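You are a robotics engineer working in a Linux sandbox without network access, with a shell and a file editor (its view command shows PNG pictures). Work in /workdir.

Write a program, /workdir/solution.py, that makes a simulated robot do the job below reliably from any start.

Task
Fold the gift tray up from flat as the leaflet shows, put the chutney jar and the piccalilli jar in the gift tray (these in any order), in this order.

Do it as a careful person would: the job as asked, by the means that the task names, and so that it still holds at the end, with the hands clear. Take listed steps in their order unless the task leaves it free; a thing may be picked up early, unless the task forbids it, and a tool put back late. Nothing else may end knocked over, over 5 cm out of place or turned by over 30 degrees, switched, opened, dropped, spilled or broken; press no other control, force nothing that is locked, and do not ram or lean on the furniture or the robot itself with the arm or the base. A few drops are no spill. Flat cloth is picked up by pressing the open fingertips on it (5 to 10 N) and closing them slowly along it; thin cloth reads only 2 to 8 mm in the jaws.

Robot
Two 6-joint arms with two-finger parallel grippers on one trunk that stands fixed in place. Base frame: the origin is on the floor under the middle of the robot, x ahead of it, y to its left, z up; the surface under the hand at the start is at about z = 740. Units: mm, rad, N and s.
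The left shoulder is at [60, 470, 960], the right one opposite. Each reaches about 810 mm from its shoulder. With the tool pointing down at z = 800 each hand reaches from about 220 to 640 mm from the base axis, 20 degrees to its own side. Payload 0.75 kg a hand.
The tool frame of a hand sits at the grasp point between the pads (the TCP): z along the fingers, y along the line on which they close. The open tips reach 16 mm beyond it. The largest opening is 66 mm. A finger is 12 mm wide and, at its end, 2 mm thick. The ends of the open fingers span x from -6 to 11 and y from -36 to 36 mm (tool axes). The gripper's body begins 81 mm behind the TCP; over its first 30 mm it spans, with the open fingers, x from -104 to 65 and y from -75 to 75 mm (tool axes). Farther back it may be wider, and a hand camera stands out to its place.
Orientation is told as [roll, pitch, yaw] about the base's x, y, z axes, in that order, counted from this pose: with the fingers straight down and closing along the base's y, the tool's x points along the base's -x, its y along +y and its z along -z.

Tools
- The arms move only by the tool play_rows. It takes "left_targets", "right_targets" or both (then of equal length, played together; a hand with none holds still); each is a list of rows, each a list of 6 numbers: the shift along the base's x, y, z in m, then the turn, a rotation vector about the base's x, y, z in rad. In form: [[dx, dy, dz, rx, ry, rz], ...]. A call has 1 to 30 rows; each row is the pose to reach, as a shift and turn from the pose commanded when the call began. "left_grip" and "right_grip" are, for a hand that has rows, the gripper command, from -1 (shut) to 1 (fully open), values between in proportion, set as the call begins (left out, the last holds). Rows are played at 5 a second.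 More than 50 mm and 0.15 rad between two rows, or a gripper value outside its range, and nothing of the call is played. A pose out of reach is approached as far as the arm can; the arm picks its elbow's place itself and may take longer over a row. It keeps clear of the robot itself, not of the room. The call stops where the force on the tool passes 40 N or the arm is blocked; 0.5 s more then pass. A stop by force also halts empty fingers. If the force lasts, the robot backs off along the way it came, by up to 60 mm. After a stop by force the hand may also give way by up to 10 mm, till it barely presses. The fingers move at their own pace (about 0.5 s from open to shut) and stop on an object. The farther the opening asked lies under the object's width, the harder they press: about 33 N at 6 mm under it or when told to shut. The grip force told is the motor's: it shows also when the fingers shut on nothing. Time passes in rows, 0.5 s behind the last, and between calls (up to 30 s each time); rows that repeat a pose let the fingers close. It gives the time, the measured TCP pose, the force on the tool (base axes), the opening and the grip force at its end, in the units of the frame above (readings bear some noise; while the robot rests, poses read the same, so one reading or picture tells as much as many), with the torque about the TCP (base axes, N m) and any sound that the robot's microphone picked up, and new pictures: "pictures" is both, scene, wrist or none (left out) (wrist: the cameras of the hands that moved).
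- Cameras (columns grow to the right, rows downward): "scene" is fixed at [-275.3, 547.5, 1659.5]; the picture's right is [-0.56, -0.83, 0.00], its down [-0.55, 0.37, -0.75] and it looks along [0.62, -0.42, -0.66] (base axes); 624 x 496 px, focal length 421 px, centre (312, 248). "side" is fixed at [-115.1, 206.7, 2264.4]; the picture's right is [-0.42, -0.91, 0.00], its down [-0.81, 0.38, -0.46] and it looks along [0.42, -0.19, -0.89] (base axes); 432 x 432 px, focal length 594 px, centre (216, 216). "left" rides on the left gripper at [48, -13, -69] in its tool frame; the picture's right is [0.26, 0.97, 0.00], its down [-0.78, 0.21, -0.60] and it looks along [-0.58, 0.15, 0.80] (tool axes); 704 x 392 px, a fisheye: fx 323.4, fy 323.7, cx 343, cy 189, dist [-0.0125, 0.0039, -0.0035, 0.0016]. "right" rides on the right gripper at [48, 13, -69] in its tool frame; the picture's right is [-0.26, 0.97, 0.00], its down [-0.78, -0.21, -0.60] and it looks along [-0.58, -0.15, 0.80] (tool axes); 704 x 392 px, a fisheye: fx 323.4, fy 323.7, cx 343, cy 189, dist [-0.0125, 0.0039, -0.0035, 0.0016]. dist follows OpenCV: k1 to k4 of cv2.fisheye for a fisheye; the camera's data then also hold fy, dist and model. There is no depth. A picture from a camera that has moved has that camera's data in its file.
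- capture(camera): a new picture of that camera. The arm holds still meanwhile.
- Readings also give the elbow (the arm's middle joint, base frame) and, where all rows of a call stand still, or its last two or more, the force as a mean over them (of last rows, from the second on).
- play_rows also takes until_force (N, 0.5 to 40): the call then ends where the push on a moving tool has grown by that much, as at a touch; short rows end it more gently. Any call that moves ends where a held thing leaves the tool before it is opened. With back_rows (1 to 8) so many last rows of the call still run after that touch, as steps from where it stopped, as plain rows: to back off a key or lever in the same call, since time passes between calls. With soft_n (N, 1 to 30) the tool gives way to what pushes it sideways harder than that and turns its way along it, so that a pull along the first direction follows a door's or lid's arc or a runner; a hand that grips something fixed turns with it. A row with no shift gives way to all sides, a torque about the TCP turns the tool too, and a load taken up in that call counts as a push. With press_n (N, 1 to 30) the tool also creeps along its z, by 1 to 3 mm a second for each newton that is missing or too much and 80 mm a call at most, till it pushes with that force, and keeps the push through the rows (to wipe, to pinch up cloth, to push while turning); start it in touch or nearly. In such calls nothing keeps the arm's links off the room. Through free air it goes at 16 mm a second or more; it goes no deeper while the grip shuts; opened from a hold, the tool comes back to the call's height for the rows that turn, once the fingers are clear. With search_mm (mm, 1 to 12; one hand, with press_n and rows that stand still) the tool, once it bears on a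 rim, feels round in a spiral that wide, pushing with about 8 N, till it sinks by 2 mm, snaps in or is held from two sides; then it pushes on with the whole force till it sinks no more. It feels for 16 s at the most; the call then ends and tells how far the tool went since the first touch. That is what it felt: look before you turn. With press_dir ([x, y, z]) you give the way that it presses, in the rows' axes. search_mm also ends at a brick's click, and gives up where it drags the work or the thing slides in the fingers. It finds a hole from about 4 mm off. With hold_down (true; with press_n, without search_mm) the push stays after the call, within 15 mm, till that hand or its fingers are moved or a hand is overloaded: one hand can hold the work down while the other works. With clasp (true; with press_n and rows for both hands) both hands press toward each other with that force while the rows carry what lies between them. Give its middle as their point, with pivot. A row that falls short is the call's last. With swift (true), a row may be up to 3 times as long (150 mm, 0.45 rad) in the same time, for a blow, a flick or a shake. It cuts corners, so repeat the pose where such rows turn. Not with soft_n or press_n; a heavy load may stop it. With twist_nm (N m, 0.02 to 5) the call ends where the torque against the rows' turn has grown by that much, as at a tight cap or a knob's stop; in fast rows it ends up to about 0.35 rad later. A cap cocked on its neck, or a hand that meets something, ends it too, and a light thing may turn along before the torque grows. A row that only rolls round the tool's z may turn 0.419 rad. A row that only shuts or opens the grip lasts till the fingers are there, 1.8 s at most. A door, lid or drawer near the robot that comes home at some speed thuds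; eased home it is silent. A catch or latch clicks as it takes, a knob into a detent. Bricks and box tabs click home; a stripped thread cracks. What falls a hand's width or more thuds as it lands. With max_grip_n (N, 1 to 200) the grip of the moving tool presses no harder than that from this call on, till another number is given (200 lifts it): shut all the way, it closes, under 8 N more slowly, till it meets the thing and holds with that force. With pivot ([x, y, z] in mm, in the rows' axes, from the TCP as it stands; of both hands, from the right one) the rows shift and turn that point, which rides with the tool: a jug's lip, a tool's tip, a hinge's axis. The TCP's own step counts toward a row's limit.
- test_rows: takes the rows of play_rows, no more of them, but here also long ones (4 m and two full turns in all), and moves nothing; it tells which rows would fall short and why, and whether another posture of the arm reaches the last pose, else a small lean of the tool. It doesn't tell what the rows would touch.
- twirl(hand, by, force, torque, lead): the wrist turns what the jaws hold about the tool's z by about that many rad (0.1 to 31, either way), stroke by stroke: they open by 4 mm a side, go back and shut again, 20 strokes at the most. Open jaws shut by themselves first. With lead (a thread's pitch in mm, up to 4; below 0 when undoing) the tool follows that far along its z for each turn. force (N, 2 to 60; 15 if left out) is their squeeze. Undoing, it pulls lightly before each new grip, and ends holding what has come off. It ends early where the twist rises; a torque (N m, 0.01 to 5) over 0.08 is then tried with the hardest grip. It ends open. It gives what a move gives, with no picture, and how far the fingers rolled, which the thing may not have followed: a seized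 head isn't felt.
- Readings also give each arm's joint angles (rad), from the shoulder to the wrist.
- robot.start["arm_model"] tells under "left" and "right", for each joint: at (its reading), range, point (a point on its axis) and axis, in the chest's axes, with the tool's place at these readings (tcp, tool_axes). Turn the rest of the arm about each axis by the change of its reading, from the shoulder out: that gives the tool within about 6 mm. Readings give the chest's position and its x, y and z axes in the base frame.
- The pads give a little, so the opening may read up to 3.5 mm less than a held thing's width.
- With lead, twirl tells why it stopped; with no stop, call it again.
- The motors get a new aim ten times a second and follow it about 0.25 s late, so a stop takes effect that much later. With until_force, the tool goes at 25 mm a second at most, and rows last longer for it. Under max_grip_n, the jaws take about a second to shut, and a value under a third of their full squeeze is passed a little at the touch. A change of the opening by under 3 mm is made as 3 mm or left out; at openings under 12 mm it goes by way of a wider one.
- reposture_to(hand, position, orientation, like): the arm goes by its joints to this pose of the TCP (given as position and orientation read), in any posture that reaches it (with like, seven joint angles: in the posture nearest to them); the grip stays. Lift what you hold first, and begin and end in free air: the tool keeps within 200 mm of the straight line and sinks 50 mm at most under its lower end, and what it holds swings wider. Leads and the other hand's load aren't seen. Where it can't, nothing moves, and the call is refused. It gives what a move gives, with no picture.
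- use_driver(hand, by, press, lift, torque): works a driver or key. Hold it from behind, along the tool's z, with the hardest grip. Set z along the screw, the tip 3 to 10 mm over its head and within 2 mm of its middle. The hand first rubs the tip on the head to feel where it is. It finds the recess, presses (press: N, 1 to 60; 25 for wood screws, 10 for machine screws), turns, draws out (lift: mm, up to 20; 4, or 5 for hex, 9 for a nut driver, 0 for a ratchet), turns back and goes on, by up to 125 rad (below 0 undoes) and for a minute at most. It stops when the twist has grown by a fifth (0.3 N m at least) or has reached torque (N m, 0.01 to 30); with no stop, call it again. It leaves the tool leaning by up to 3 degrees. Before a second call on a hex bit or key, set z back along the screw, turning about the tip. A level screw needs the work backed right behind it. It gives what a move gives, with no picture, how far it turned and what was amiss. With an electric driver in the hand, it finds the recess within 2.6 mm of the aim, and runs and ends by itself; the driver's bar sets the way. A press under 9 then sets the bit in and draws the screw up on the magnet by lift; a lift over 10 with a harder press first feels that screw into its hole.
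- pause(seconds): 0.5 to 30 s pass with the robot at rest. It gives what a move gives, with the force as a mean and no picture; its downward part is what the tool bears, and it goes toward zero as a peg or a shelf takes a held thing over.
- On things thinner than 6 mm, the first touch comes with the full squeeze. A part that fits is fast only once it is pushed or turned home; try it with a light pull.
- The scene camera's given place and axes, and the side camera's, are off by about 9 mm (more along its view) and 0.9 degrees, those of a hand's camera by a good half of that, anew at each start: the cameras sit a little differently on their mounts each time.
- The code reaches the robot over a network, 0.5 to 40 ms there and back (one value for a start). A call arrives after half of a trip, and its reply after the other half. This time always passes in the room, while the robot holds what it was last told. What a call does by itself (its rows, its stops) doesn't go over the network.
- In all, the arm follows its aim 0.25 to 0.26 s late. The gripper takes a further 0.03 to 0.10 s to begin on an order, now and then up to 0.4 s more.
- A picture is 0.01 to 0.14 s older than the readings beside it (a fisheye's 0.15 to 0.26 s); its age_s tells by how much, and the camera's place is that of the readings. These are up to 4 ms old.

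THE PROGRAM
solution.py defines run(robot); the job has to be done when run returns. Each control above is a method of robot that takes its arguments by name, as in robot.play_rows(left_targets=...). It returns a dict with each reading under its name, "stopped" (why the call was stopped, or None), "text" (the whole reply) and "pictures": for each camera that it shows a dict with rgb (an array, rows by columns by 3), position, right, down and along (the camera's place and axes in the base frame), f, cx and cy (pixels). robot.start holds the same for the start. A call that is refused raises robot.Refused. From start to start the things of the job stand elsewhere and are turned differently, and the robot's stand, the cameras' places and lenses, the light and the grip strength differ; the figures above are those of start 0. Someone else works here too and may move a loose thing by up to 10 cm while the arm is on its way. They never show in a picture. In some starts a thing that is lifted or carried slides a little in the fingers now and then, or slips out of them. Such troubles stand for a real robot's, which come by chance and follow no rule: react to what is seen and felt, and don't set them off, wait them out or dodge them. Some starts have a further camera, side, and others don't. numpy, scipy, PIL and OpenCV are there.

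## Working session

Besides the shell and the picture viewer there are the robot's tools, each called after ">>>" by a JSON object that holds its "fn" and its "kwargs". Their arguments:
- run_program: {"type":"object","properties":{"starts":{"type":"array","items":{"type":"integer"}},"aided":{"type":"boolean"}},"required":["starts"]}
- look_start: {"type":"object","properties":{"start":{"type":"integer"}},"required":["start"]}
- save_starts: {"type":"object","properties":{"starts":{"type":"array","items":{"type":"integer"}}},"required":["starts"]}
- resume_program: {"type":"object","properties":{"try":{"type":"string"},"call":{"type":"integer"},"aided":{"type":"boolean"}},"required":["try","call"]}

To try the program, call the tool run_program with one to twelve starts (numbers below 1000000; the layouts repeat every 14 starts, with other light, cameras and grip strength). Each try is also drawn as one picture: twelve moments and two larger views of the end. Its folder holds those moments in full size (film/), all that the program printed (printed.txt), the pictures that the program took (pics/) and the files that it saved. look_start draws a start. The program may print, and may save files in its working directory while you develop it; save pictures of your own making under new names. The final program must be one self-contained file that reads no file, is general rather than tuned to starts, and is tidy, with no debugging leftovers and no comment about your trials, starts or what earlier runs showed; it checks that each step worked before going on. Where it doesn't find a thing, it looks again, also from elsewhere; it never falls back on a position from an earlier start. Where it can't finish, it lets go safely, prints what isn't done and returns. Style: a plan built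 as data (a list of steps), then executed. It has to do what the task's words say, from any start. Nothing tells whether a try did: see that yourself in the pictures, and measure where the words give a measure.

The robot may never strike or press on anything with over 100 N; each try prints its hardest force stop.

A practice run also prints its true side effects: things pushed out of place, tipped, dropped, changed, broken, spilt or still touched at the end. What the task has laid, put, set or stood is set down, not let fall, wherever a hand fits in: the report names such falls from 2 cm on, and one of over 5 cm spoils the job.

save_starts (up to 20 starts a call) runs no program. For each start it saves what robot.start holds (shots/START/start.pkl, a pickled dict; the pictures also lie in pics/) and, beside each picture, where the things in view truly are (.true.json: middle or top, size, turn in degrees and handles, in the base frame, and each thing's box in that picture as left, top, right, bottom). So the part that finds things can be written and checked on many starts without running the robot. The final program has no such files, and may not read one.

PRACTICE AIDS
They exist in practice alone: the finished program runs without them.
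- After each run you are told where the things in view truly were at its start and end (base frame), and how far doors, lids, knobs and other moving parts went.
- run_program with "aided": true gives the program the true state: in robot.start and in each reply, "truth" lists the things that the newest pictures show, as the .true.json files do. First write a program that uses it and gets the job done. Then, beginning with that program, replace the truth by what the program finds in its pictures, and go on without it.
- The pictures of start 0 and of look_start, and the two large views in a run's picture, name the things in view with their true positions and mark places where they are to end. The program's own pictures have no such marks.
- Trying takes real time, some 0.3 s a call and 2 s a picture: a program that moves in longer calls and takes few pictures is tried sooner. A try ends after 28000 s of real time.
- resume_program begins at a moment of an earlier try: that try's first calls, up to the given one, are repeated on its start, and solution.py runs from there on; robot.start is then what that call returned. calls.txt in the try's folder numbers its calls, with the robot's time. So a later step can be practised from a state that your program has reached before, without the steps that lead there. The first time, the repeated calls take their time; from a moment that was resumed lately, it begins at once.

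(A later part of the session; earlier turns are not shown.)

```bash
cd /workdir; cmp solution.py keep/v065.py && echo same; cat src/[a-k]_*.py | cmp - solution.py && echo src-same; wc solution.py; ls runs | tail -15; cat tools/rp.py; cat tools/lidstats.py
```

```text
same
src-same
 1617  9583 76810 solution.py
061_start174
063_start164
064_start120
065_start173
065_start175
065_start176
065_start177
065_start178
065_start179
065_start180
065_start181
065_start182
065_start183
065_start184
065_start185
# class Replay(run): the calibrated job of a clean run, rebuilt from its pictures (needs shots/START/start.pkl)
exec(open('/workdir/tools/ld.py').read())
from PIL import Image
import os
class Replay:
    Refused=Exception
    def __init__(s,run):
        s.D=glob.glob('/workdir/runs/%s*'%run)[0]+'/pics/'; s.start=pickle.load(open('/workdir/shots/164/start.pkl','rb'))
        s.given={h:inverse(read_pose(s.start,h))@View(s.start['pictures'][h]).pose for h in HANDS}
        s.all=sorted({int(os.path.basename(f)[:3]) for f in glob.glob(s.D+'*t.png')})
        s.q=[n for n in s.all if len(s.hands(n))==2][1:]
        s.start=s.reply(0); s.job=Job(s); survey(s.job); s.last=s.job.rig.reply
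    def hands(s,n): return [h for h in HANDS if os.path.exists(s.D+'%03d_%s.png'%(n,h))]
    def reply(s,n):
        r=dict(getattr(s,'last',s.start)); r['pictures']={}; r['stopped']=None
        for h in s.hands(n):
            p=json.load(open(s.D+'%03d_%s.json'%(n,h))); p['rgb']=np.array(Image.open(s.D+'%03d_%s.png'%(n,h)).convert('RGB'))
            H=View(p).pose@inverse(s.given[h]); r['pictures'][h]=p
            r[h+'_position']=H[:3,3].tolist(); r[h+'_orientation']=Rotation.from_matrix(H[:3,:3]).as_euler('xyz').tolist()
        return r
    def play_rows(s,**k): return s.reply(s.q.pop(0))
    def view(s,n,h):
        s.job.rig.reply=s.reply(n); return s.job.rig.view(h)
exec(open('/workdir/tools/rp.py').read())
from multiprocessing import Pool
def one(run):
    r=Replay(run); out=[]
    for n in r.all:
        hs=r.hands(n)
        if len(hs)!=1: continue
        h=hs[0]; r.job.rig.reply=r.reply(n); H=r.job.rig.now(h); tip=carry(H,vec(-3,0,-16))
        if H[2,2]<0.79 or not 790<tip[2]<852: continue
        low=tip[2]<808
        if not low and not 828<tip[2]: continue
        c=under_hand(H if low else H@pose((0,0,-45))); v=r.job.rig.view(h)
        L=find_lids(v,c-(25 if low else 60),c+(25 if low else 60),1.5)
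        out.append((run,n,h,'low' if low else 'hov',round(tip[2]),round(np.degrees(np.arccos(H[2,2]))),c.round().tolist(),[(round(float(np.hypot(l[0]-c[0],l[1]-c[1]))),round(float(l[2]),2)) for l in L]))
    return out
runs=[d.split('/')[-1] for p in sys.argv[1:] for d in sorted(glob.glob('/workdir/runs/%s*'%p))]
with Pool(4) as p: R=sum(p.map(one,runs),[])
pickle.dump(R,open('/tmp/lidstats.pkl','wb'))
```

```bash
cd /workdir; cat src/g_jars.py; cat src/h_plan.py
```

```text
# ----------------------------------------------------------------------------
# The jars. They are numbered from left to right as they are first found.
# ----------------------------------------------------------------------------

# Where the hands go to look for jars, one after another: x, y to the hand's side, z, yaw.
JAR_LOOKOUTS = ((400, 470, 1010, -85), (265, 330, 1000, 0), (470, 330, 1000, 55),
                (400, 200, 1000, -50), (430, 330, 1010, -160), (300, 150, 1000, -10))
TABLE_AREA = (195, -620), (780, 620)
PLATFORM = (195, 835)  # the robot's own top reaches over the table to this x, up to this z
PARKING = ((430, 420), (510, 420), (350, 430), (430, 490))  # to either side
SURE_LID, LIKELY_LID = 0.42, 0.28  # the scores that find a lid, and that confirm one where it was just seen
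SWIVELS = (0, 0, 0, 60, -60, 120, -120)  # of one approach after another, for glare can hide a lid from one side
GRASP_HEIGHT = 16.0  # of the fingertips over a jar's foot
LID_LIFT = 42.0  # this much higher, they are just clear of its lid
LOW_LIFT, HIGH_LIFT = 8.0, 74.0  # how high a jar is carried over the table, and over the tray's walls


def search_jars(job, known):
    """Looks around till the jars that are not among the known places are found; returns their places."""
    rig, found = job.rig, []
    for lookout in JAR_LOOKOUTS:
        rig.travel({hand: mirrored(hand, *lookout) for hand in HANDS}, grip=BOTH_OPEN, pictures="wrist")
        lids = [lid for hand in HANDS for lid in find_lids(rig.view(hand), *TABLE_AREA, 2.5)]
        for x, y, score in sorted(lids, key=lambda lid: -lid[2]):
            if score > SURE_LID and all(np.linalg.norm(other - (x, y)) > 35 for other in known + found):
                found.append(vec(x, y))
        if len(known + found) >= 2:
            return found[:2 - len(known)]
    raise Trouble("a jar is not in sight")


def find_jars(job):
    job.jars = sorted(search_jars(job, []), key=lambda place: -place[1])


def lid_near(job, hand, place, within, others, least=SURE_LID):
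    """The place of the lid that the hand's camera sees near that place, or None."""
    lids = find_lids(job.rig.view(hand), place - within, place + within, 1.5 if within < 80 else 2.0)
    return next((vec(x, y) for x, y, score in lids
                 if score > least and all(np.linalg.norm(other - (x, y)) > 25 for other in others)), None)


def at_jar(place, yaw, tilt, lift=0.0):
    return fingertip_at((*place, TABLE + GRASP_HEIGHT + lift), about_z(yaw) @ about_y(-tilt))


def drawn_back(where):
    """Back along the fingers, so that what lies before them stays in the camera's view."""
    return where @ pose((0, 0, 45))


def under_hand(where):
    return carry(where, vec(-3, 0, -16))[:2]


def choose_grasp(job, place, others, swivel):
    """The hand, yaw and tilt that reach a jar most upright and clear of the things around it."""
    hand = "left" if place[1] > 0 else "right"
    away = np.degrees(np.arctan2(*(place - shoulder(hand)[:2])[::-1]))

    def ease(choice):
        low, close, high = (at_jar(place, *choice, lift) for lift in (0, LID_LIFT, HIGH_LIFT))
        margin = min(reach_margin(hand, at) for at in (low, drawn_back(close), high))
        points = gripper_points(low, OPEN)
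        room = [np.maximum(points[:, 0] - PLATFORM[0], points[:, 2] - PLATFORM[1]).min()]
        room += [np.maximum(np.linalg.norm(points[:, :2] - other, axis=1) - JAR_RADIUS,
                            points[:, 2] - TABLE - JAR_HEIGHT).min() for other in others]
        x, y, z = np.abs(carry(inverse(job.card), points)).T
        if job.angles["wall", 1] > 45:
            room.append(np.maximum(np.abs(np.maximum(x - 83, y - WALL_HINGE)), z - 54).min())
        return 5 * min(margin, 12) + 3 * min(*room, 15) - abs(choice[1]) - 0.1 * abs(choice[0] - away - swivel)

    return hand, *max(product(away + np.arange(-135, 136, 15), (0, 12, -12, 24, 36)), key=ease)


def approach_jar(job, number):
    """Brings an open hand over the jar, following it if it has been moved. Returns the hand, yaw and tilt."""
    rig, others = job.rig, [place for index, place in enumerate(job.jars) if index != number]
    for _ in range(4):
        place = job.jars[number]
        hand, yaw, tilt = choose_grasp(job, place, others, SWIVELS[job.approaches[number] % len(SWIVELS)])
        job.approaches[number] += 1
        hover = drawn_back(at_jar(place, yaw, tilt, LID_LIFT))
        rig.travel({hand: hover, OTHER[hand]: mirrored(OTHER[hand], 390, 240, 920, -80)},
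                   grip=BOTH_OPEN, max_grip_n=FULL_GRIP)
        seen = lid_near(job, hand, place, 60, others)
        if seen is not None and np.linalg.norm(seen - place) < 15:
            job.jars[number] = seen
            job.unseen.discard(number)
            return hand, yaw, tilt
        job.jars[number] = search_jars(job, others)[0] if seen is None else seen
    raise Trouble("the jar does not stay where it is seen")


@contextmanager
def jar_in_hand(job, number, hand, yaw, tilt):
    """Lifts the jar that is under the hand, to be carried to just over its new place, and then sets it down.

    If something goes wrong on the way, it is taken back to where it stood.
    """
    rig, place = job.rig, job.jars[number]

    def set_down():
        if rig.opening(hand) < 34:
            raise Slipped("the jar has left the fingers")
        gap = max(rig.now(hand)[2, 3] - taken_at, 0)
        rig.move({hand: [shifted(rig.aim(hand), 0, 0, -gap - 6)]}, pace=4, rest=2)
        job.jars[number] = under_hand(rig.aim(hand))
        rig.grip(hand, 58, rest=3)
        rig.rise([hand], LID_LIFT)
        rig.move({hand: [drawn_back(rig.aim(hand))]}, pace=15, grip={hand: OPEN})
        seen = lid_near(job, hand, job.jars[number], 40, [job.jars[1 - number]])
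        if seen is not None:
            job.jars[number] = seen
            job.unseen.discard(number)

    def take_back():
        here, back = rig.now(hand), at_jar(place, yaw, tilt, HIGH_LIFT)
        try:
            rig.move({hand: [shifted(here, 0, 0, back[2, 3] - here[2, 3])]}, pace=12, rest=0)
            rig.move({hand: swing(hand, rig.aim(hand), back) + [at_jar(place, yaw, tilt, LOW_LIFT)]}, pace=12, rest=0)
        except Trouble:  # then it is lowered where it is, till it stands on something
            here = rig.now(hand)
            rig.move({hand: [shifted(here, 0, 0, back[2, 3] - HIGH_LIFT - here[2, 3])]}, pace=5, until_force=15)
            raise

    job.unseen.add(number)
    rig.move({hand: [at_jar(place, yaw, tilt, LID_LIFT)]}, pace=14)
    place = lid_near(job, hand, place, 25, [], LIKELY_LID)  # a finger that came down on the lid would tip the jar
    if place is None or np.linalg.norm(place - job.jars[number]) > 10:
        raise Trouble("the jar is no longer under the hand")
    rig.move({hand: [at_jar(place, yaw, tilt, lift) for lift in (LID_LIFT - 6, 0)]}, pace=4, rest=2, until_force=15)
    if rig.grip(hand, 0, 20, rest=6) < 34:
        raise Trouble("the fingers shut on nothing")
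    taken_at, job.approaches[number] = rig.now(hand)[2, 3], 0
    try:
        rig.move({hand: [at_jar(place, yaw, tilt, LOW_LIFT)]}, pace=8, rest=0)
        yield
    except Slipped:
        job.jars[number] = under_hand(rig.now(hand))
        raise
    except Trouble:
        take_back()
        set_down()
        raise
    set_down()


def is_handy(job, place, margin=0):
    """Whether the place is out of the way of the blank and of the folding hands, and in easy reach."""
    way = np.linspace(job.card[:2, 3], ENDS_PLACE[:2], 9)
    hand = "left" if place[1] > 0 else "right"
    return (np.linalg.norm(way - place, axis=1).min() > 275 + margin
            and (abs(place[0] - ENDS_PLACE[0] - END_Y) > 95 or abs(place[1]) > 398)
            and np.linalg.norm(place - shoulder(hand)[:2]) < 570)


def jar_is_handy(job, number):
    return number not in job.unseen and is_handy(job, job.jars[number])


def set_aside(job, number, hand, yaw, tilt):
    """Moves the jar that is under the hand, just over the table, to the nearest free spot at its side."""
    spots = [vec(x, y * SIDE[hand]) for x, y in PARKING]
    spot = min((spot for spot in spots if np.linalg.norm(spot - job.jars[1 - number]) > 75),
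               key=lambda spot: (not is_handy(job, spot, 15), np.linalg.norm(spot - job.jars[number])))
    with jar_in_hand(job, number, hand, yaw, tilt):
        job.rig.move({hand: swing(hand, job.rig.aim(hand), at_jar(spot, yaw, tilt, LOW_LIFT))}, pace=18)


def park_jar(job, number):
    grasp = approach_jar(job, number)
    if not jar_is_handy(job, number):
        set_aside(job, number, *grasp)


def in_tray_axes(job, place):
    return carry(inverse(job.card), (*place, TABLE))[:2]


def jar_in_tray(job, number):
    return number not in job.unseen and all(np.abs(in_tray_axes(job, job.jars[number])) < (64, 38))


def free_spot(job, number, hand):
    """Where in the tray the jar is to stand, and the yaw at which the jaws close across the tray."""
    station = Station(job, hand, "end")
    x = 36 * station.sign
    if jar_in_tray(job, 1 - number):
        taken = in_tray_axes(job, job.jars[1 - number])[0]
        x = -np.copysign(np.clip(62 - abs(taken), 36, 52), taken)
    return carry(job.card, (x, 0, 0))[:2], heading(job.card) + station.facing + 180


def pack_jar(job, number):
    """Carries the jar low till it nears something, looks at the tray again, and lifts the jar in."""
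    hand, yaw, tilt = approach_jar(job, number)
    if jar_in_tray(job, number):
        return
    if tilt > 12:  # too far off to be taken upright enough
        return set_aside(job, number, hand, yaw, tilt)
    rig, stop = job.rig, job.jars[number]
    for spot in np.linspace(stop, free_spot(job, number, hand)[0], 40):
        if all(np.abs(in_tray_axes(job, spot)) < (140, 112)) or np.linalg.norm(spot - job.jars[1 - number]) < 75:
            break
        stop = spot
    with jar_in_hand(job, number, hand, yaw, tilt):
        rig.move({hand: [at_jar(stop, yaw, tilt, LOW_LIFT)]}, pace=18)
        if not job.find([OTHER[hand]]):
            raise Trouble("the tray is not where it was last seen")
        goal, goal_yaw = free_spot(job, number, hand)
        over = at_jar(goal, goal_yaw, tilt, HIGH_LIFT)
        rig.move({hand: [at_jar(stop, yaw, tilt, HIGH_LIFT)]}, pace=14, rest=0)
        rig.move({hand: swing(hand, rig.aim(hand), over)}, pace=18)
        rig.move({hand: [at_jar(goal, goal_yaw, tilt, CARD + LOW_LIFT)]}, pace=5, rest=0, until_force=15)


# ----------------------------------------------------------------------------
# The plan
# ----------------------------------------------------------------------------

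# A step's action is repeated, `tries` times at most, till `done` holds. Both get the job and
# the step's `given` values. With a `place`, the tray is first brought back there if it has strayed.
Step = namedtuple("Step", "title action done given place tries", defaults=((), None, 5))


def for_both_hands(title, action, done, *given, **more):
    return [Step(f"{title} on the {hand}", action, done, (hand, *given), **more) for hand in ("right", "left")]


def for_both_jars(title, action, done, **more):
    return [Step(title.format(name), action, done, (number,), **more) for number, name in enumerate(("left", "right"))]


PLAN = [
    Step("find the flat tray", survey, lambda job: job.card is not None),
    Step("find the jars", find_jars, lambda job: len(job.jars) == 2, tries=2),
    *for_both_jars("clear the {} jar out of the way", park_jar, jar_is_handy),
    *[step for hand, place in WALL_PLACE.items() for step in (
        Step(f"turn a long wall to the {hand} hand", bring_tray, in_place, (place,), tries=10),
        Step(f"lift the edge of the long wall on the {hand}", crack_crease, edge_lifted, (hand, "wall"), place, 15),
        Step(f"raise the long wall on the {hand}", raise_wall, wall_stands, (hand,), place))],
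    Step("turn the tray's ends to the hands", bring_tray, in_place, (ENDS_PLACE,)),
    *for_both_hands("lift the edge of the flap", crack_crease, edge_lifted, "flap", place=ENDS_PLACE, tries=15),
    *for_both_hands("fold in the ears", fold_ears, lambda job, hand: not open_ears(job, hand), place=ENDS_PLACE),
    Step("square the long walls", square_walls, lambda job, hand: walls_square(job), ("left",), ENDS_PLACE),
    *for_both_hands("lift the end", lift_end, end_lifted, place=ENDS_PLACE),
    *for_both_hands("roll over and lock the end", close_end, end_closed, place=ENDS_PLACE),
    *for_both_jars("put the {} jar in the tray", pack_jar, jar_in_tray, place=ENDS_PLACE),
]


def way_out(hand, here):
    """Back along the fingers and up; where the arm is too short for that, the hand comes upright meanwhile."""
    tilt = rotvec(here[:3, :3] @ about_z(-heading(here)))
    for share in (0, 0.3, 0.6, 1):
        back = pose(here[:3, 3], turn(-share * tilt) @ here[:3, :3]) @ pose((0, 0, 40))
        way = [back, shifted(back, 0, 0, max(0, TABLE + 130 - back[2, 3]))]
        if min(reach_margin(hand, at) for at in way) > 3:
            break
    return way


def let_go(job):
    """Eases the jaws of each hand that is down at the work, and draws it back."""
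    rig = job.rig
    for _, hand in product(range(3), HANDS):
        if rig.now(hand)[2, 3] < TABLE + 115:
            with suppress(Trouble):
                rig.move({hand: [shifted(rig.now(hand), 0, 0, 2)]})
                rig.grip(hand, min(rig.opening(hand) + 10, OPEN))
                rig.move({hand: way_out(hand, rig.now(hand))}, pace=15, rest=0)


def attempt(job, action, *given):
    """Tries an action once, then looks at the tray."""
    try:
        action(job, *given)
    except Trouble as trouble:
        print(f"  {trouble}")
        let_go(job)
    if job.card is not None:
        job.inspect()


def carry_out(job, step):
    for _ in range(step.tries):
        if step.done(job, *step.given):
            return True
        print(step.title)
        for _ in range(3):
            if step.place and not in_place(job, step.place, 22, 12):
                attempt(job, bring_tray, step.place)
        attempt(job, step.action, *step.given)
    return step.done(job, *step.given)


def run(robot):
    job, left = Job(robot), list(PLAN)
    try:
        while left and carry_out(job, left[0]):
            left.pop(0)
    except (Trouble, robot.Refused) as trouble:
        print(f"  {trouble}")
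        with suppress(robot.Refused):
            let_go(job)
    print("Not done: " + "; ".join(step.title for step in left) if left else "The tray is folded and holds both jars.")
```

```bash
cd /workdir; cat src/b_vision.py
```

```text
# ----------------------------------------------------------------------------
# Pictures
# ----------------------------------------------------------------------------

COARSE = 3  # pixels to a cell of the coarse picture


class View:
    """A hand camera's picture with its fisheye lens, and its pose as the robot gives it."""

    def __init__(self, picture):
        self.rgb = np.asarray(picture["rgb"]).astype(np.float32)
        self.red = self.rgb[..., 0]
        self.pale = (self.rgb[..., 1] + 1) / (self.red + 2)  # low on the red card
        self.tone = np.log(self.rgb + 12)
        self.focal = vec(picture["f"], picture["fy"])
        self.centre = vec(picture["cx"], picture["cy"])
        self.dist = picture["dist"]
        axes = np.array([picture[k] for k in ("right", "down", "along")], float).T
        self.pose = pose(picture["position"], Rotation.from_matrix(axes).as_matrix())
        self.usable = np.ones(self.red.shape, np.uint8)

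    def _bent(self, angle):
        k, a = self.dist, angle * angle
        return angle * (1 + a * (k[0] + a * (k[1] + a * (k[2] + a * k[3]))))

    def project(self, points):
        """Pixels of points given in the camera's axes."""
        radius = np.hypot(points[..., 0], points[..., 1]) + 1e-9
        angle = np.minimum(np.arctan2(radius, points[..., 2]), 1.5)
        return self.centre + self.focal * points[..., :2] * (self._bent(angle) / radius)[..., None]

    def rays(self, pixels):
        """Unit directions, in the camera's axes, of pixels."""
        flat = (np.asarray(pixels, float) - self.centre) / self.focal
        radius = np.linalg.norm(flat, axis=-1, keepdims=True) + 1e-9
        angle = radius.copy()
        for _ in range(4):
            angle += radius - self._bent(angle)
        return np.concatenate([flat / radius * np.sin(angle), np.cos(angle)], -1)

    @staticmethod
    def sample(image, pixels, order=1):
        return map_coordinates(image, [pixels[..., 1], pixels[..., 0]], order=order, cval=0)

    @cached_property
    def votes(self):
        """A coarse picture: 1 on the card's red, -1 on the ground, 0 where that cannot be told."""
        votes = ((self.pale < 0.46) & (self.red > 35)) * 1.0 - ((self.pale > 0.55) & (self.red > 75))
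        return cv2.resize((votes * self.usable).astype(np.float32), None, fx=1 / COARSE, fy=1 / COARSE,
                          interpolation=cv2.INTER_AREA)

    def card_to_ground(self, inner, outer):
        return ((self.sample(self.pale, inner) < 0.46) & (self.sample(self.pale, outer) > 0.55)
                & (self.sample(self.red, inner) > 30) & (self.sample(self.red, outer) > 75)
                & (self.sample(self.usable, outer, 0) > 0))

    def cover(self, points, margin):
        """Marks the convex body with these corners (camera's axes) as hiding the scene."""
        steps = np.linspace(0, 1, 5)[:, None, None, None]
        dense = (points[:, None] * steps + points[None] * (1 - steps)).reshape(-1, 3)
        dense = dense[dense[:, 2] > 5]
        if len(dense) > 2:
            hull = cv2.convexHull(np.clip(self.project(dense), -3000, 3000).astype(np.int32))
            cv2.fillConvexPoly(self.usable, hull, 0)
            cv2.polylines(self.usable, [hull], True, 0, 2 * margin)


def find_steps(view, image, pixels, normals, reach, accept):
    """Looks along each normal for the best step up in `image`.

    accept(inner, outer) gets the pixels on both sides of each candidate.
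    Returns the places of the steps, and which of them were found.
    """
    offsets = np.arange(-reach - 3, reach + 3.01, 0.5)
    line = pixels[:, None] + normals[:, None] * offsets[None, :, None]
    values = view.sample(image, line)
    rise = values[:, 8:-4] - values[:, 4:-8]
    rise = rise * accept(line[:, 2:-10], line[:, 10:-2])
    best = np.argmax(rise * (1 - 0.4 * np.abs(offsets[6:-6]) / reach), axis=1)
    rows = np.arange(len(pixels))
    window = values[rows[:, None], best[:, None] + np.arange(3, 10)]
    slope = np.maximum(np.diff(window, axis=1), 0) ** 2 + 1e-12
    place = offsets[best + 6] + slope @ np.linspace(-1.25, 1.25, 6) / slope.sum(1)
    return pixels + normals * place[:, None], rise[rows, best] > 0


def fit_edges(predict, values, prior, spread, found, normals, scale):
    """Robust least squares: moves the predicted pixels onto the found edges."""
    values = values.copy()
    for _ in range(4):
        here = predict(values)
        miss = ((here - found) * normals).sum(1)
        slopes = np.stack([((predict(values + 1e-3 * step) - here) * normals).sum(1) * 1e3
                           for step in np.diag(spread)], 1)
        weight = 1 / (1 + (miss / scale) ** 2) / (2 * scale) ** 2
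        normal = slopes.T @ (slopes * weight[:, None]) + np.eye(len(values))
        values -= spread * np.linalg.solve(normal, slopes.T @ (miss * weight) + (values - prior) / spread)
    miss = ((predict(values) - found) * normals).sum(1)
    return values, miss, np.linalg.inv(normal) * np.outer(spread, spread)


# ----------------------------------------------------------------------------
# The gripper, in the hand frame. A finger's y counts from its pad outward.
# ----------------------------------------------------------------------------

TIP_NEAR, TIP_FAR = vec(-7.9, 0, -16), vec(1.8, 0, -16)
FINGER_EDGES = [(vec(-7.9, 1.95, -16), vec(-17.6, 22.4, 31.7), 12),
                (TIP_NEAR, TIP_FAR, 6),
                (TIP_FAR, vec(19, 4.7, 31.7), 12)]
FINGER_BLADE = np.array([TIP_NEAR, TIP_FAR, (-7.9, 2, -16), (1.8, 2, -16),
                         (-19, 5, 38), (-19, 25, 38), (27, 7, 55), (27, 28, 55)], float)
FINGER_HEEL = np.array([(x, y, z) for y in (5.5, 28)
                        for x, z in ((-19, 34), (-29, 42), (-31, 50), (-26, 58), (27, 58))], float)


def on_finger(points, side, opening):
    return (points + vec(0, opening / 2, 0)) * vec(1, side, 1)


def calibrate_mount(view, mount, opening):
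    """The pose of a hand camera in the hand frame, from its view of the open fingers."""
    points, along, inside = [], [], []
    for side in (1, -1):
        for start, end, count in FINGER_EDGES:
            for share in np.linspace(0.15, 0.8, count):
                points.append(on_finger(start + share * (end - start), side, opening))
                along.append(unit(end - start) * vec(1, side, 1))
                inside.append(on_finger(vec(-1, 5, 5), side, opening))
    points, along, inside = np.array(points), np.array(along), np.array(inside)

    def seen(values, what):
        return view.project(carry(inverse(mount @ nudge(values)), what))

    def dark_to_bright(inner, outer):
        low, high = view.sample(view.red, inner), view.sample(view.red, outer)
        return (low < 110) & (high > low + 45)

    values, spread = np.zeros(6), vec(7, 7, 7, 0.006, 0.006, 0.006)
    for reach in (45, 30, 16, 8, 4, 3):
        pixels = seen(values, points)
        normals = unit(seen(values, points + along) - pixels)[:, ::-1] * vec(1, -1)
        normals *= np.sign(((pixels - seen(values, inside)) * normals).sum(1))[:, None]
        found, good = find_steps(view, view.red, pixels, normals, reach, dark_to_bright)
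        if good.sum() < 30:
            return None
        values, miss, _ = fit_edges(lambda v: seen(v, points[good]), values, np.zeros(6), spread,
                                    found[good], normals[good], max(0.3, reach / 6))
    return mount @ nudge(values) if (np.abs(miss) < 0.7).sum() >= 50 else None


# ----------------------------------------------------------------------------
# The card. Its frame: origin on the table under the middle of the floor, x
# along the long walls, z up. A panel is named by its kind and by the signs of
# the end (x) and the side (y) where it lies.
# ----------------------------------------------------------------------------

CARD = 2.0
WALL_HINGE, WALL_EDGE, EAR_HINGE = 56.0, 108.0, 83.4
END_HINGE, TOP_HINGE, FLAP_HINGE, FLAP_EDGE = 85.7, 137.8, 142.5, 193.1


def build_panels():
    """name: (parent, point on the crease, its axis, outline when flat)."""
    def across(*half):
        return list(half) + [(x, -y) for x, y in reversed(half)]

    panels = {"floor": (None, None, None, np.array(across((-END_HINGE, WALL_HINGE), (END_HINGE, WALL_HINGE))))}
    for s in (1, -1):
        wall = [(-EAR_HINGE, WALL_HINGE), (-EAR_HINGE, WALL_EDGE), (EAR_HINGE, WALL_EDGE), (EAR_HINGE, WALL_HINGE)]
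        panels["wall", s] = ("floor", vec(0, s * WALL_HINGE, 1), vec(s, 0, 0), np.array(wall) * (1, s))
    for e in (1, -1):
        axis = vec(0, -e, 0)
        ear = [(EAR_HINGE, 58.7), (EAR_HINGE, 106.5), (110.4, 104.8), (135.3, 90.7), (135.3, 62), (132, 58.7)]
        for s in (1, -1):
            panels["ear", e, s] = (("wall", s), vec(e * EAR_HINGE, 0, 1), axis, np.array(ear) * (e, s))
        parent = "floor"
        for kind, near, far in (("end", (END_HINGE, 57.1), (TOP_HINGE, 57.1)),
                                ("top", (TOP_HINGE, 53.9), (FLAP_HINGE, 53.7)),
                                ("flap", (FLAP_HINGE, 53.7), (FLAP_EDGE, 50.9))):
            panels[kind, e] = (parent, vec(e * near[0], 0, 1), axis, np.array(across(near, far)) * (e, 1))
            parent = (kind, e)
    return panels


PANELS = build_panels()
NAMES = list(PANELS)
CREASES = NAMES[1:]
FLAT = dict.fromkeys(CREASES, 0.0)
SLOTS = [np.array([(79.7, 18.3), (79.7, 41.4), (82.9, 41.4), (82.9, 18.3)]) * (e, s)
         for e in (1, -1) for s in (1, -1)]


def outline_sides(outline):
    """Start, end and outward normal of each side of a convex outline."""
    ends = np.roll(outline, -1, 0)
    normals = unit(ends - outline)[:, ::-1] * (1, -1)
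    return outline, ends, normals * np.sign(((outline - outline.mean(0)) * normals).sum(1))[:, None]


def build_edge_points():
    """Points along all edges: panel, place when flat, outward normal, whether on a slot."""
    rows = []
    shapes = [(i, PANELS[name][3], 1) for i, name in enumerate(NAMES)] + [(0, slot, -1) for slot in SLOTS]
    for index, outline, sign in shapes:
        for start, end, normal in zip(*outline_sides(outline)):
            count = int(np.linalg.norm(end - start) / 5.5)
            for share in (np.arange(count) + 1) / (count + 1):
                x, y = start + share * (end - start)
                if not (abs(x) > FLAP_EDGE - 0.1 and 17 < abs(y) < 43):  # not on the tabs
                    rows.append((index, x, y, 1, *(sign * normal), 0, sign < 0))
    rows = np.array(rows, float)
    return rows[:, 0].astype(int), rows[:, 1:4], rows[:, 4:7], rows[:, 7] > 0


EDGE_PANEL, EDGE_POINT, EDGE_NORMAL, EDGE_IN_SLOT = build_edge_points()
PANEL_SIDES = [outline_sides(PANELS[name][3]) for name in NAMES]
RIMS = [np.concatenate([np.linspace(start, end, int(np.linalg.norm(end - start) / 20) + 1, endpoint=False)
                        for start, end in zip(starts, ends)]) for starts, ends, _ in PANEL_SIDES]
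RIM_PANEL = np.repeat(np.arange(len(RIMS)), [len(rim) for rim in RIMS])
RIM_POINT = np.column_stack([np.concatenate(RIMS), np.ones(len(RIM_PANEL))])
RIM_ENDS = np.cumsum([len(rim) for rim in RIMS])[:-1]


def panel_poses(angles):
    """Where each panel goes from its flat place, for crease angles in degrees."""
    poses = {"floor": np.eye(4)}
    for name in CREASES:
        parent, point, axis, _ = PANELS[name]
        rotation = turn(axis * np.radians(angles[name]))
        poses[name] = poses[parent] @ pose(point - rotation @ point, rotation)
    return poses


def ray_hits(poses, rays):
    """Distance along each ray (from the origin) to each panel; inf where it misses."""
    depths = np.full((len(rays), len(NAMES)), np.inf)
    for index, (starts, _, normals) in enumerate(PANEL_SIDES):
        back = inverse(poses[index])
        origin, way = back[:3, 3], rays @ back[:3, :3].T
        depth = (1 - origin[2]) / (way[:, 2] + 1e-12)
        spot = origin[:2] + way[:, :2] * depth[:, None]
        inside = (spot @ normals.T < (starts * normals).sum(1) + 0.01).all(1) & (depth > 0)
        depths[inside, index] = depth[inside]
    return depths


def panels_seen(view, card, angles):
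    """The poses of all panels in the camera's axes."""
    return inverse(view.pose) @ card @ np.array(list(panel_poses(angles).values()))


def on_panels(poses, panels, points):
    return np.einsum("nij,nj->ni", poses[panels, :3, :3], points) + poses[panels, :3, 3]


def moved(card, x, y, degrees):
    return card @ pose((x, y, 0), about_z(degrees))


def overlap(views, card, angles):
    """How much red the card's silhouette would cover in the pictures, less how much ground."""
    poses, total = card @ np.array(list(panel_poses(angles).values())), 0.0
    points = on_panels(poses, RIM_PANEL, RIM_POINT)
    for view in views:
        pixels = (view.project(carry(inverse(view.pose), points)) + 0.5) / COARSE - 0.5
        shape = np.zeros(view.votes.shape, np.uint8)
        for rim in np.split(np.rint(pixels * 8).astype(np.int32), RIM_ENDS):
            cv2.fillPoly(shape, [rim], 1, shift=3)
        total += float(view.votes[shape > 0].sum())
    return total


def match_roughly(views, card, angles, free, shift):
    """Slides and bends the card, by a search of drawn guesses, till it covers the red best.

    free is {crease: spread in degrees}; shift is the spread of its place in mm.
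    """
    prior = vec(0, 0, 0, *[angles[name] for name in free])
    spread = vec(shift, shift, shift / 2, *free.values())

    def state(guess):
        values = prior + spread * guess
        return moved(card, *values[:3]), {**angles, **dict(zip(free, values[3:]))}

    draw = np.random.default_rng(0)
    middle, cloud = np.zeros(len(prior)), np.eye(len(prior))
    for _ in range(16):
        guesses = draw.multivariate_normal(middle, cloud, 30 + int(shift))
        worth = [overlap(views, *state(guess)) - 6 * guess @ guess for guess in guesses]
        best = guesses[np.argsort(worth)[-8:]]
        cloud = 0.5 * cloud + 0.5 * (best - middle).T @ (best - middle) / len(best)
        middle = best.mean(0)
    return state(middle)


class Fit:
    """The card as matched to its outline in pictures: its pose and crease angles, and how well they match."""

    def __init__(self, views, card, angles, free, shift, play=(1, 1, 0.8, 0.3, 0.3, 0.3), reaches=(16, 10, 6, 4, 2.5)):
        """play is how far each picture may be off by itself: 3 in mm, 3 in degrees (the card's axes)."""
        self.views, self.first, self.given, self.free = views, card, dict(angles), list(free)
        prior = np.concatenate([np.zeros(3), [angles[name] for name in free], np.zeros(6 * len(views))])
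        spread = np.concatenate([(shift, shift, shift / 2), list(free.values()),
                                 np.tile([*play[:3], *np.radians(play[3:])], len(views))])
        values, covariance = prior.copy(), np.diag(spread ** 2)
        for reach in reaches:
            sought, kept, edges = [], [], []
            for view, poses in zip(views, self._poses(values)):
                panels, points, pixels, normals = self._outline(view, poses, reach)
                found, good = find_steps(view, view.pale, pixels, normals, reach, view.card_to_ground)
                sought.append(panels)
                kept.append((panels[good], points[good]))
                edges.append(np.hstack([found, normals])[good])
            edges = np.concatenate(edges)
            values, miss, covariance = fit_edges(
                lambda v: np.concatenate([view.project(on_panels(poses, *these))
                                          for view, poses, these in zip(views, self._poses(v), kept)]),
                values, prior, spread, edges[:, :2], edges[:, 2:], max(0.4, reach / 5))
        self.card, self.angles, self.cards = self._state(values)
        self.count = int((np.abs(miss) < 1.2).sum())
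        self.share = self.count / max(sum(map(len, sought)), 1)
        self.covariance = covariance[-6:, -6:]
        self.doubt = dict(zip(self.free, np.sqrt(np.diag(covariance)[3:])))

    def _state(self, values):
        card = moved(self.first, *values[:3])
        plays = values[3 + len(self.free):].reshape(-1, 6)
        return card, {**self.given, **dict(zip(self.free, values[3:]))}, [card @ nudge(play) for play in plays]

    def _poses(self, values):
        _, angles, cards = self._state(values)
        panels = np.array(list(panel_poses(angles).values()))
        return [inverse(view.pose) @ card @ panels for view, card in zip(self.views, cards)]

    @staticmethod
    def _outline(view, poses, reach):
        """The edge points that should show against the ground, with their pixels and normals."""
        panels = EDGE_PANEL
        middle = on_panels(poses, panels, EDGE_POINT)
        facing = -np.sign((poses[panels, :3, 2] * middle).sum(1))
        points = EDGE_POINT + facing[:, None] * vec(0, 0, 0.45 * CARD)
        placed = on_panels(poses, panels, points)
        pixels = view.project(placed)
        along = view.project(on_panels(poses, panels, points + np.cross(EDGE_NORMAL, (0, 0, 1)))) - pixels
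        outward = view.project(on_panels(poses, panels, points + EDGE_NORMAL)) - pixels
        normals = unit(along)[:, ::-1] * (1, -1)
        width = (outward * normals).sum(1)
        normals *= np.sign(width)[:, None]
        beyond = ray_hits(poses, view.rays(view.project(middle) + 2.5 * normals))
        beyond[EDGE_IN_SLOT, 0] = np.inf
        within = ray_hits(poses, view.rays(view.project(middle) - 2.0 * normals))
        keep = np.isinf(beyond).all(1) & np.isfinite(within).any(1) & (placed[:, 2] > 10)
        keep &= ~EDGE_IN_SLOT | ((np.abs(width) > 0.9) & (reach <= 6))
        for shift in (-4, 4):
            probe = pixels + shift * normals
            keep &= view.sample(view.usable, probe, 0) > 0
            keep &= view.sample(view.red, probe) > (75 if shift > 0 else 30)
        return panels[keep], points[keep], pixels[keep], normals[keep]


def ear_angle(views, cards, angles, ear):
    """The angle at which the ear's rim lies on an edge in the pictures, be it red on red; None if it does at none."""
    chosen = (EDGE_PANEL == NAMES.index(ear)) & (EDGE_NORMAL @ vec(ear[1], ear[2], 0) > 0.5)
    panels, points = EDGE_PANEL[chosen], EDGE_POINT[chosen]
    along = np.cross(EDGE_NORMAL[chosen], (0, 0, 1))
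    panels, points, along = (np.concatenate(three) for three in zip(*[(panels, points + step * along, along)
                                                                     for step in (-1.8, 0, 1.8)]))
    choices, worth = np.arange(-24, 130, 1.5), []
    for angle in choices:
        total = 0.0
        for view, card in zip(views, cards):
            poses = panels_seen(view, card, {**angles, ear: angle})
            placed = on_panels(poses, panels, points)
            pixels = view.project(placed)
            normals = unit(view.project(on_panels(poses, panels, points + along)) - pixels)[:, ::-1] * (1, -1)
            reach = np.linalg.norm(placed, axis=1)
            clear = ray_hits(poses, unit(placed)).min(1) > reach - 3
            across = normals * (1.2 + view.focal[0] * CARD / 2 / reach)[:, None]
            before, on, after = (np.stack([view.sample(view.tone[..., channel], pixels + step * across)
                                           for channel in (0, 1)], 1) for step in (-1, 0, 1))
            contrast = np.linalg.norm(before - on, axis=1) + np.linalg.norm(after - on, axis=1)
            clear &= view.sample(view.usable, pixels, 0) > 0
            total += (clear * (np.minimum(contrast, 1.0) - 0.3)).sum()
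        worth.append(total / len(points))
    worth = np.convolve(worth, (0.25, 0.5, 0.25), "same")
    best = np.argmax(worth - np.abs(choices - angles[ear]) / 330)  # other edges can look like the rim
    return choices[best] if worth[best] > 0.1 + 0.1 * len(views) else None


def on_table(x, y, degrees):
    return pose((x, y, TABLE), about_z(degrees))


def search_blank(views):
    """Where the flat blank best matches the red seen on the table: its pose and the match (0 to 1)."""
    cell, corner = 5.0, vec(-100, -600)
    grid = np.stack(np.meshgrid(np.arange(220), np.arange(240)), -1) * cell + corner
    grid = np.concatenate([grid, np.full_like(grid[..., :1], TABLE)], -1)
    votes = np.zeros(grid.shape[:2], np.float32)
    for view in views:
        placed = carry(inverse(view.pose), grid)
        pixels = view.project(placed)
        known = (view.sample(view.usable, pixels, 0) > 0) & (view.sample(view.red, pixels) > 70)
        known &= placed[..., 2] > 0.3 * np.linalg.norm(placed, axis=-1)
        votes += known * np.where(view.sample(view.pale, pixels) < 0.46, 1, -1)
    votes = np.clip(votes, -1, 1)
    best = (0.0, None)
    for degrees in range(0, 180, 3):
        shape = np.zeros((101, 101), np.uint8)
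        for _, _, _, outline in PANELS.values():
            cv2.fillConvexPoly(shape, np.rint(outline @ about_z(degrees)[:2, :2].T / cell + 50).astype(np.int32), 1)
        rim = cv2.dilate(shape, np.ones((17, 17))) - shape
        template = (shape / shape.sum() - rim / rim.sum()).astype(np.float32) / 2
        _, match, _, spot = cv2.minMaxLoc(cv2.matchTemplate(votes, template, cv2.TM_CCORR))
        if match > best[0]:
            best = (match, on_table(*((vec(*spot) + 50) * cell + corner), degrees))
    return best[1], best[0]


# ----------------------------------------------------------------------------
# The jars: 43 mm wide, 45 mm high, under a gold lid
# ----------------------------------------------------------------------------

JAR_RADIUS, JAR_HEIGHT = 21.5, 45.0


def find_lids(view, low, high, cell):
    """The lids of upright jars between the corners low and high, best first: (x, y, score from 0 to 1)."""
    pad = int(32 / cell)
    xs, ys = (np.arange(a - pad * cell, b + pad * cell, cell) for a, b in zip(low, high))
    grid = np.stack([*np.meshgrid(xs, ys, indexing="ij"), np.full((len(xs), len(ys)), TABLE + JAR_HEIGHT)], -1)
    placed = carry(inverse(view.pose), grid)
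    pixels = view.project(placed).astype(np.float32)
    rgb = cv2.remap(cv2.GaussianBlur(view.rgb, (0, 0), 0.8), pixels, None, cv2.INTER_LINEAR)
    known = cv2.remap(view.usable, pixels, None, cv2.INTER_NEAREST) * (rgb[..., 0] > 20)
    known *= view.pose[2, 3] - grid[..., 2] > 0.42 * np.linalg.norm(placed, axis=-1)
    tone = np.log(rgb + 12)
    yellow = tone @ vec(-1, 1.6, -0.6)
    wood = (view.pale > 0.55) & (view.red > 100)
    yellow[rgb[..., 1] < 0.55 * rgb[..., 0]] = np.median(view.tone[wood] @ vec(-1, 1.6, -0.6))
    layers = np.dstack([tone, yellow, known]).astype(np.float32)

    def ring(radius):
        ways = [about_z(degrees)[:2, 0] * radius / cell + pad for degrees in range(0, 360, 15)]
        rows, columns = len(xs) - 2 * pad, len(ys) - 2 * pad
        return np.array([layers[i:i + rows, j:j + columns] for i, j in np.rint(ways).astype(int)])

    core, inner, outer, around = ring(9), ring(JAR_RADIUS - 2.5), ring(JAR_RADIUS + 2.5), ring(30)
    seen = inner[..., 4] * outer[..., 4]
    step = np.linalg.norm((inner - outer)[..., :4] * (1, 1, 1, 2), axis=-1)
    drift = np.linalg.norm((inner - core)[..., :4] * (1, 1, 1, 2), axis=-1)
    edge = np.sort(seen * (step - 0.5 * drift) / (step + 0.5 * drift + 0.05), axis=0)[3:16].mean(0)
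    golden = np.minimum(core[..., 3].mean(0), inner[..., 3].mean(0)) - np.percentile(around[..., 3], 35, axis=0)
    score = edge * np.clip(golden / 0.04, 0, 1) * (core[..., 0].min(0) > np.log(90))
    score *= ((core[..., 0] - core[..., 2]).mean(0) > 0.12) & ((core[..., 0] - core[..., 1]).max(0) < 0.33)
    lids = []
    while len(lids) < 3 and score.max() > 0.1:
        i, j = np.unravel_index(np.argmax(score), score.shape)
        near = np.zeros(score.shape)
        cv2.circle(near, (int(j), int(i)), int(35 / cell), 1, -1)
        weight = near * np.maximum(score - 0.7 * score[i, j], 0)
        lids.append((*np.tensordot(weight, grid[pad:-pad, pad:-pad, :2], 2) / weight.sum(), score[i, j]))
        score = score * (1 - near)
    return lids
```

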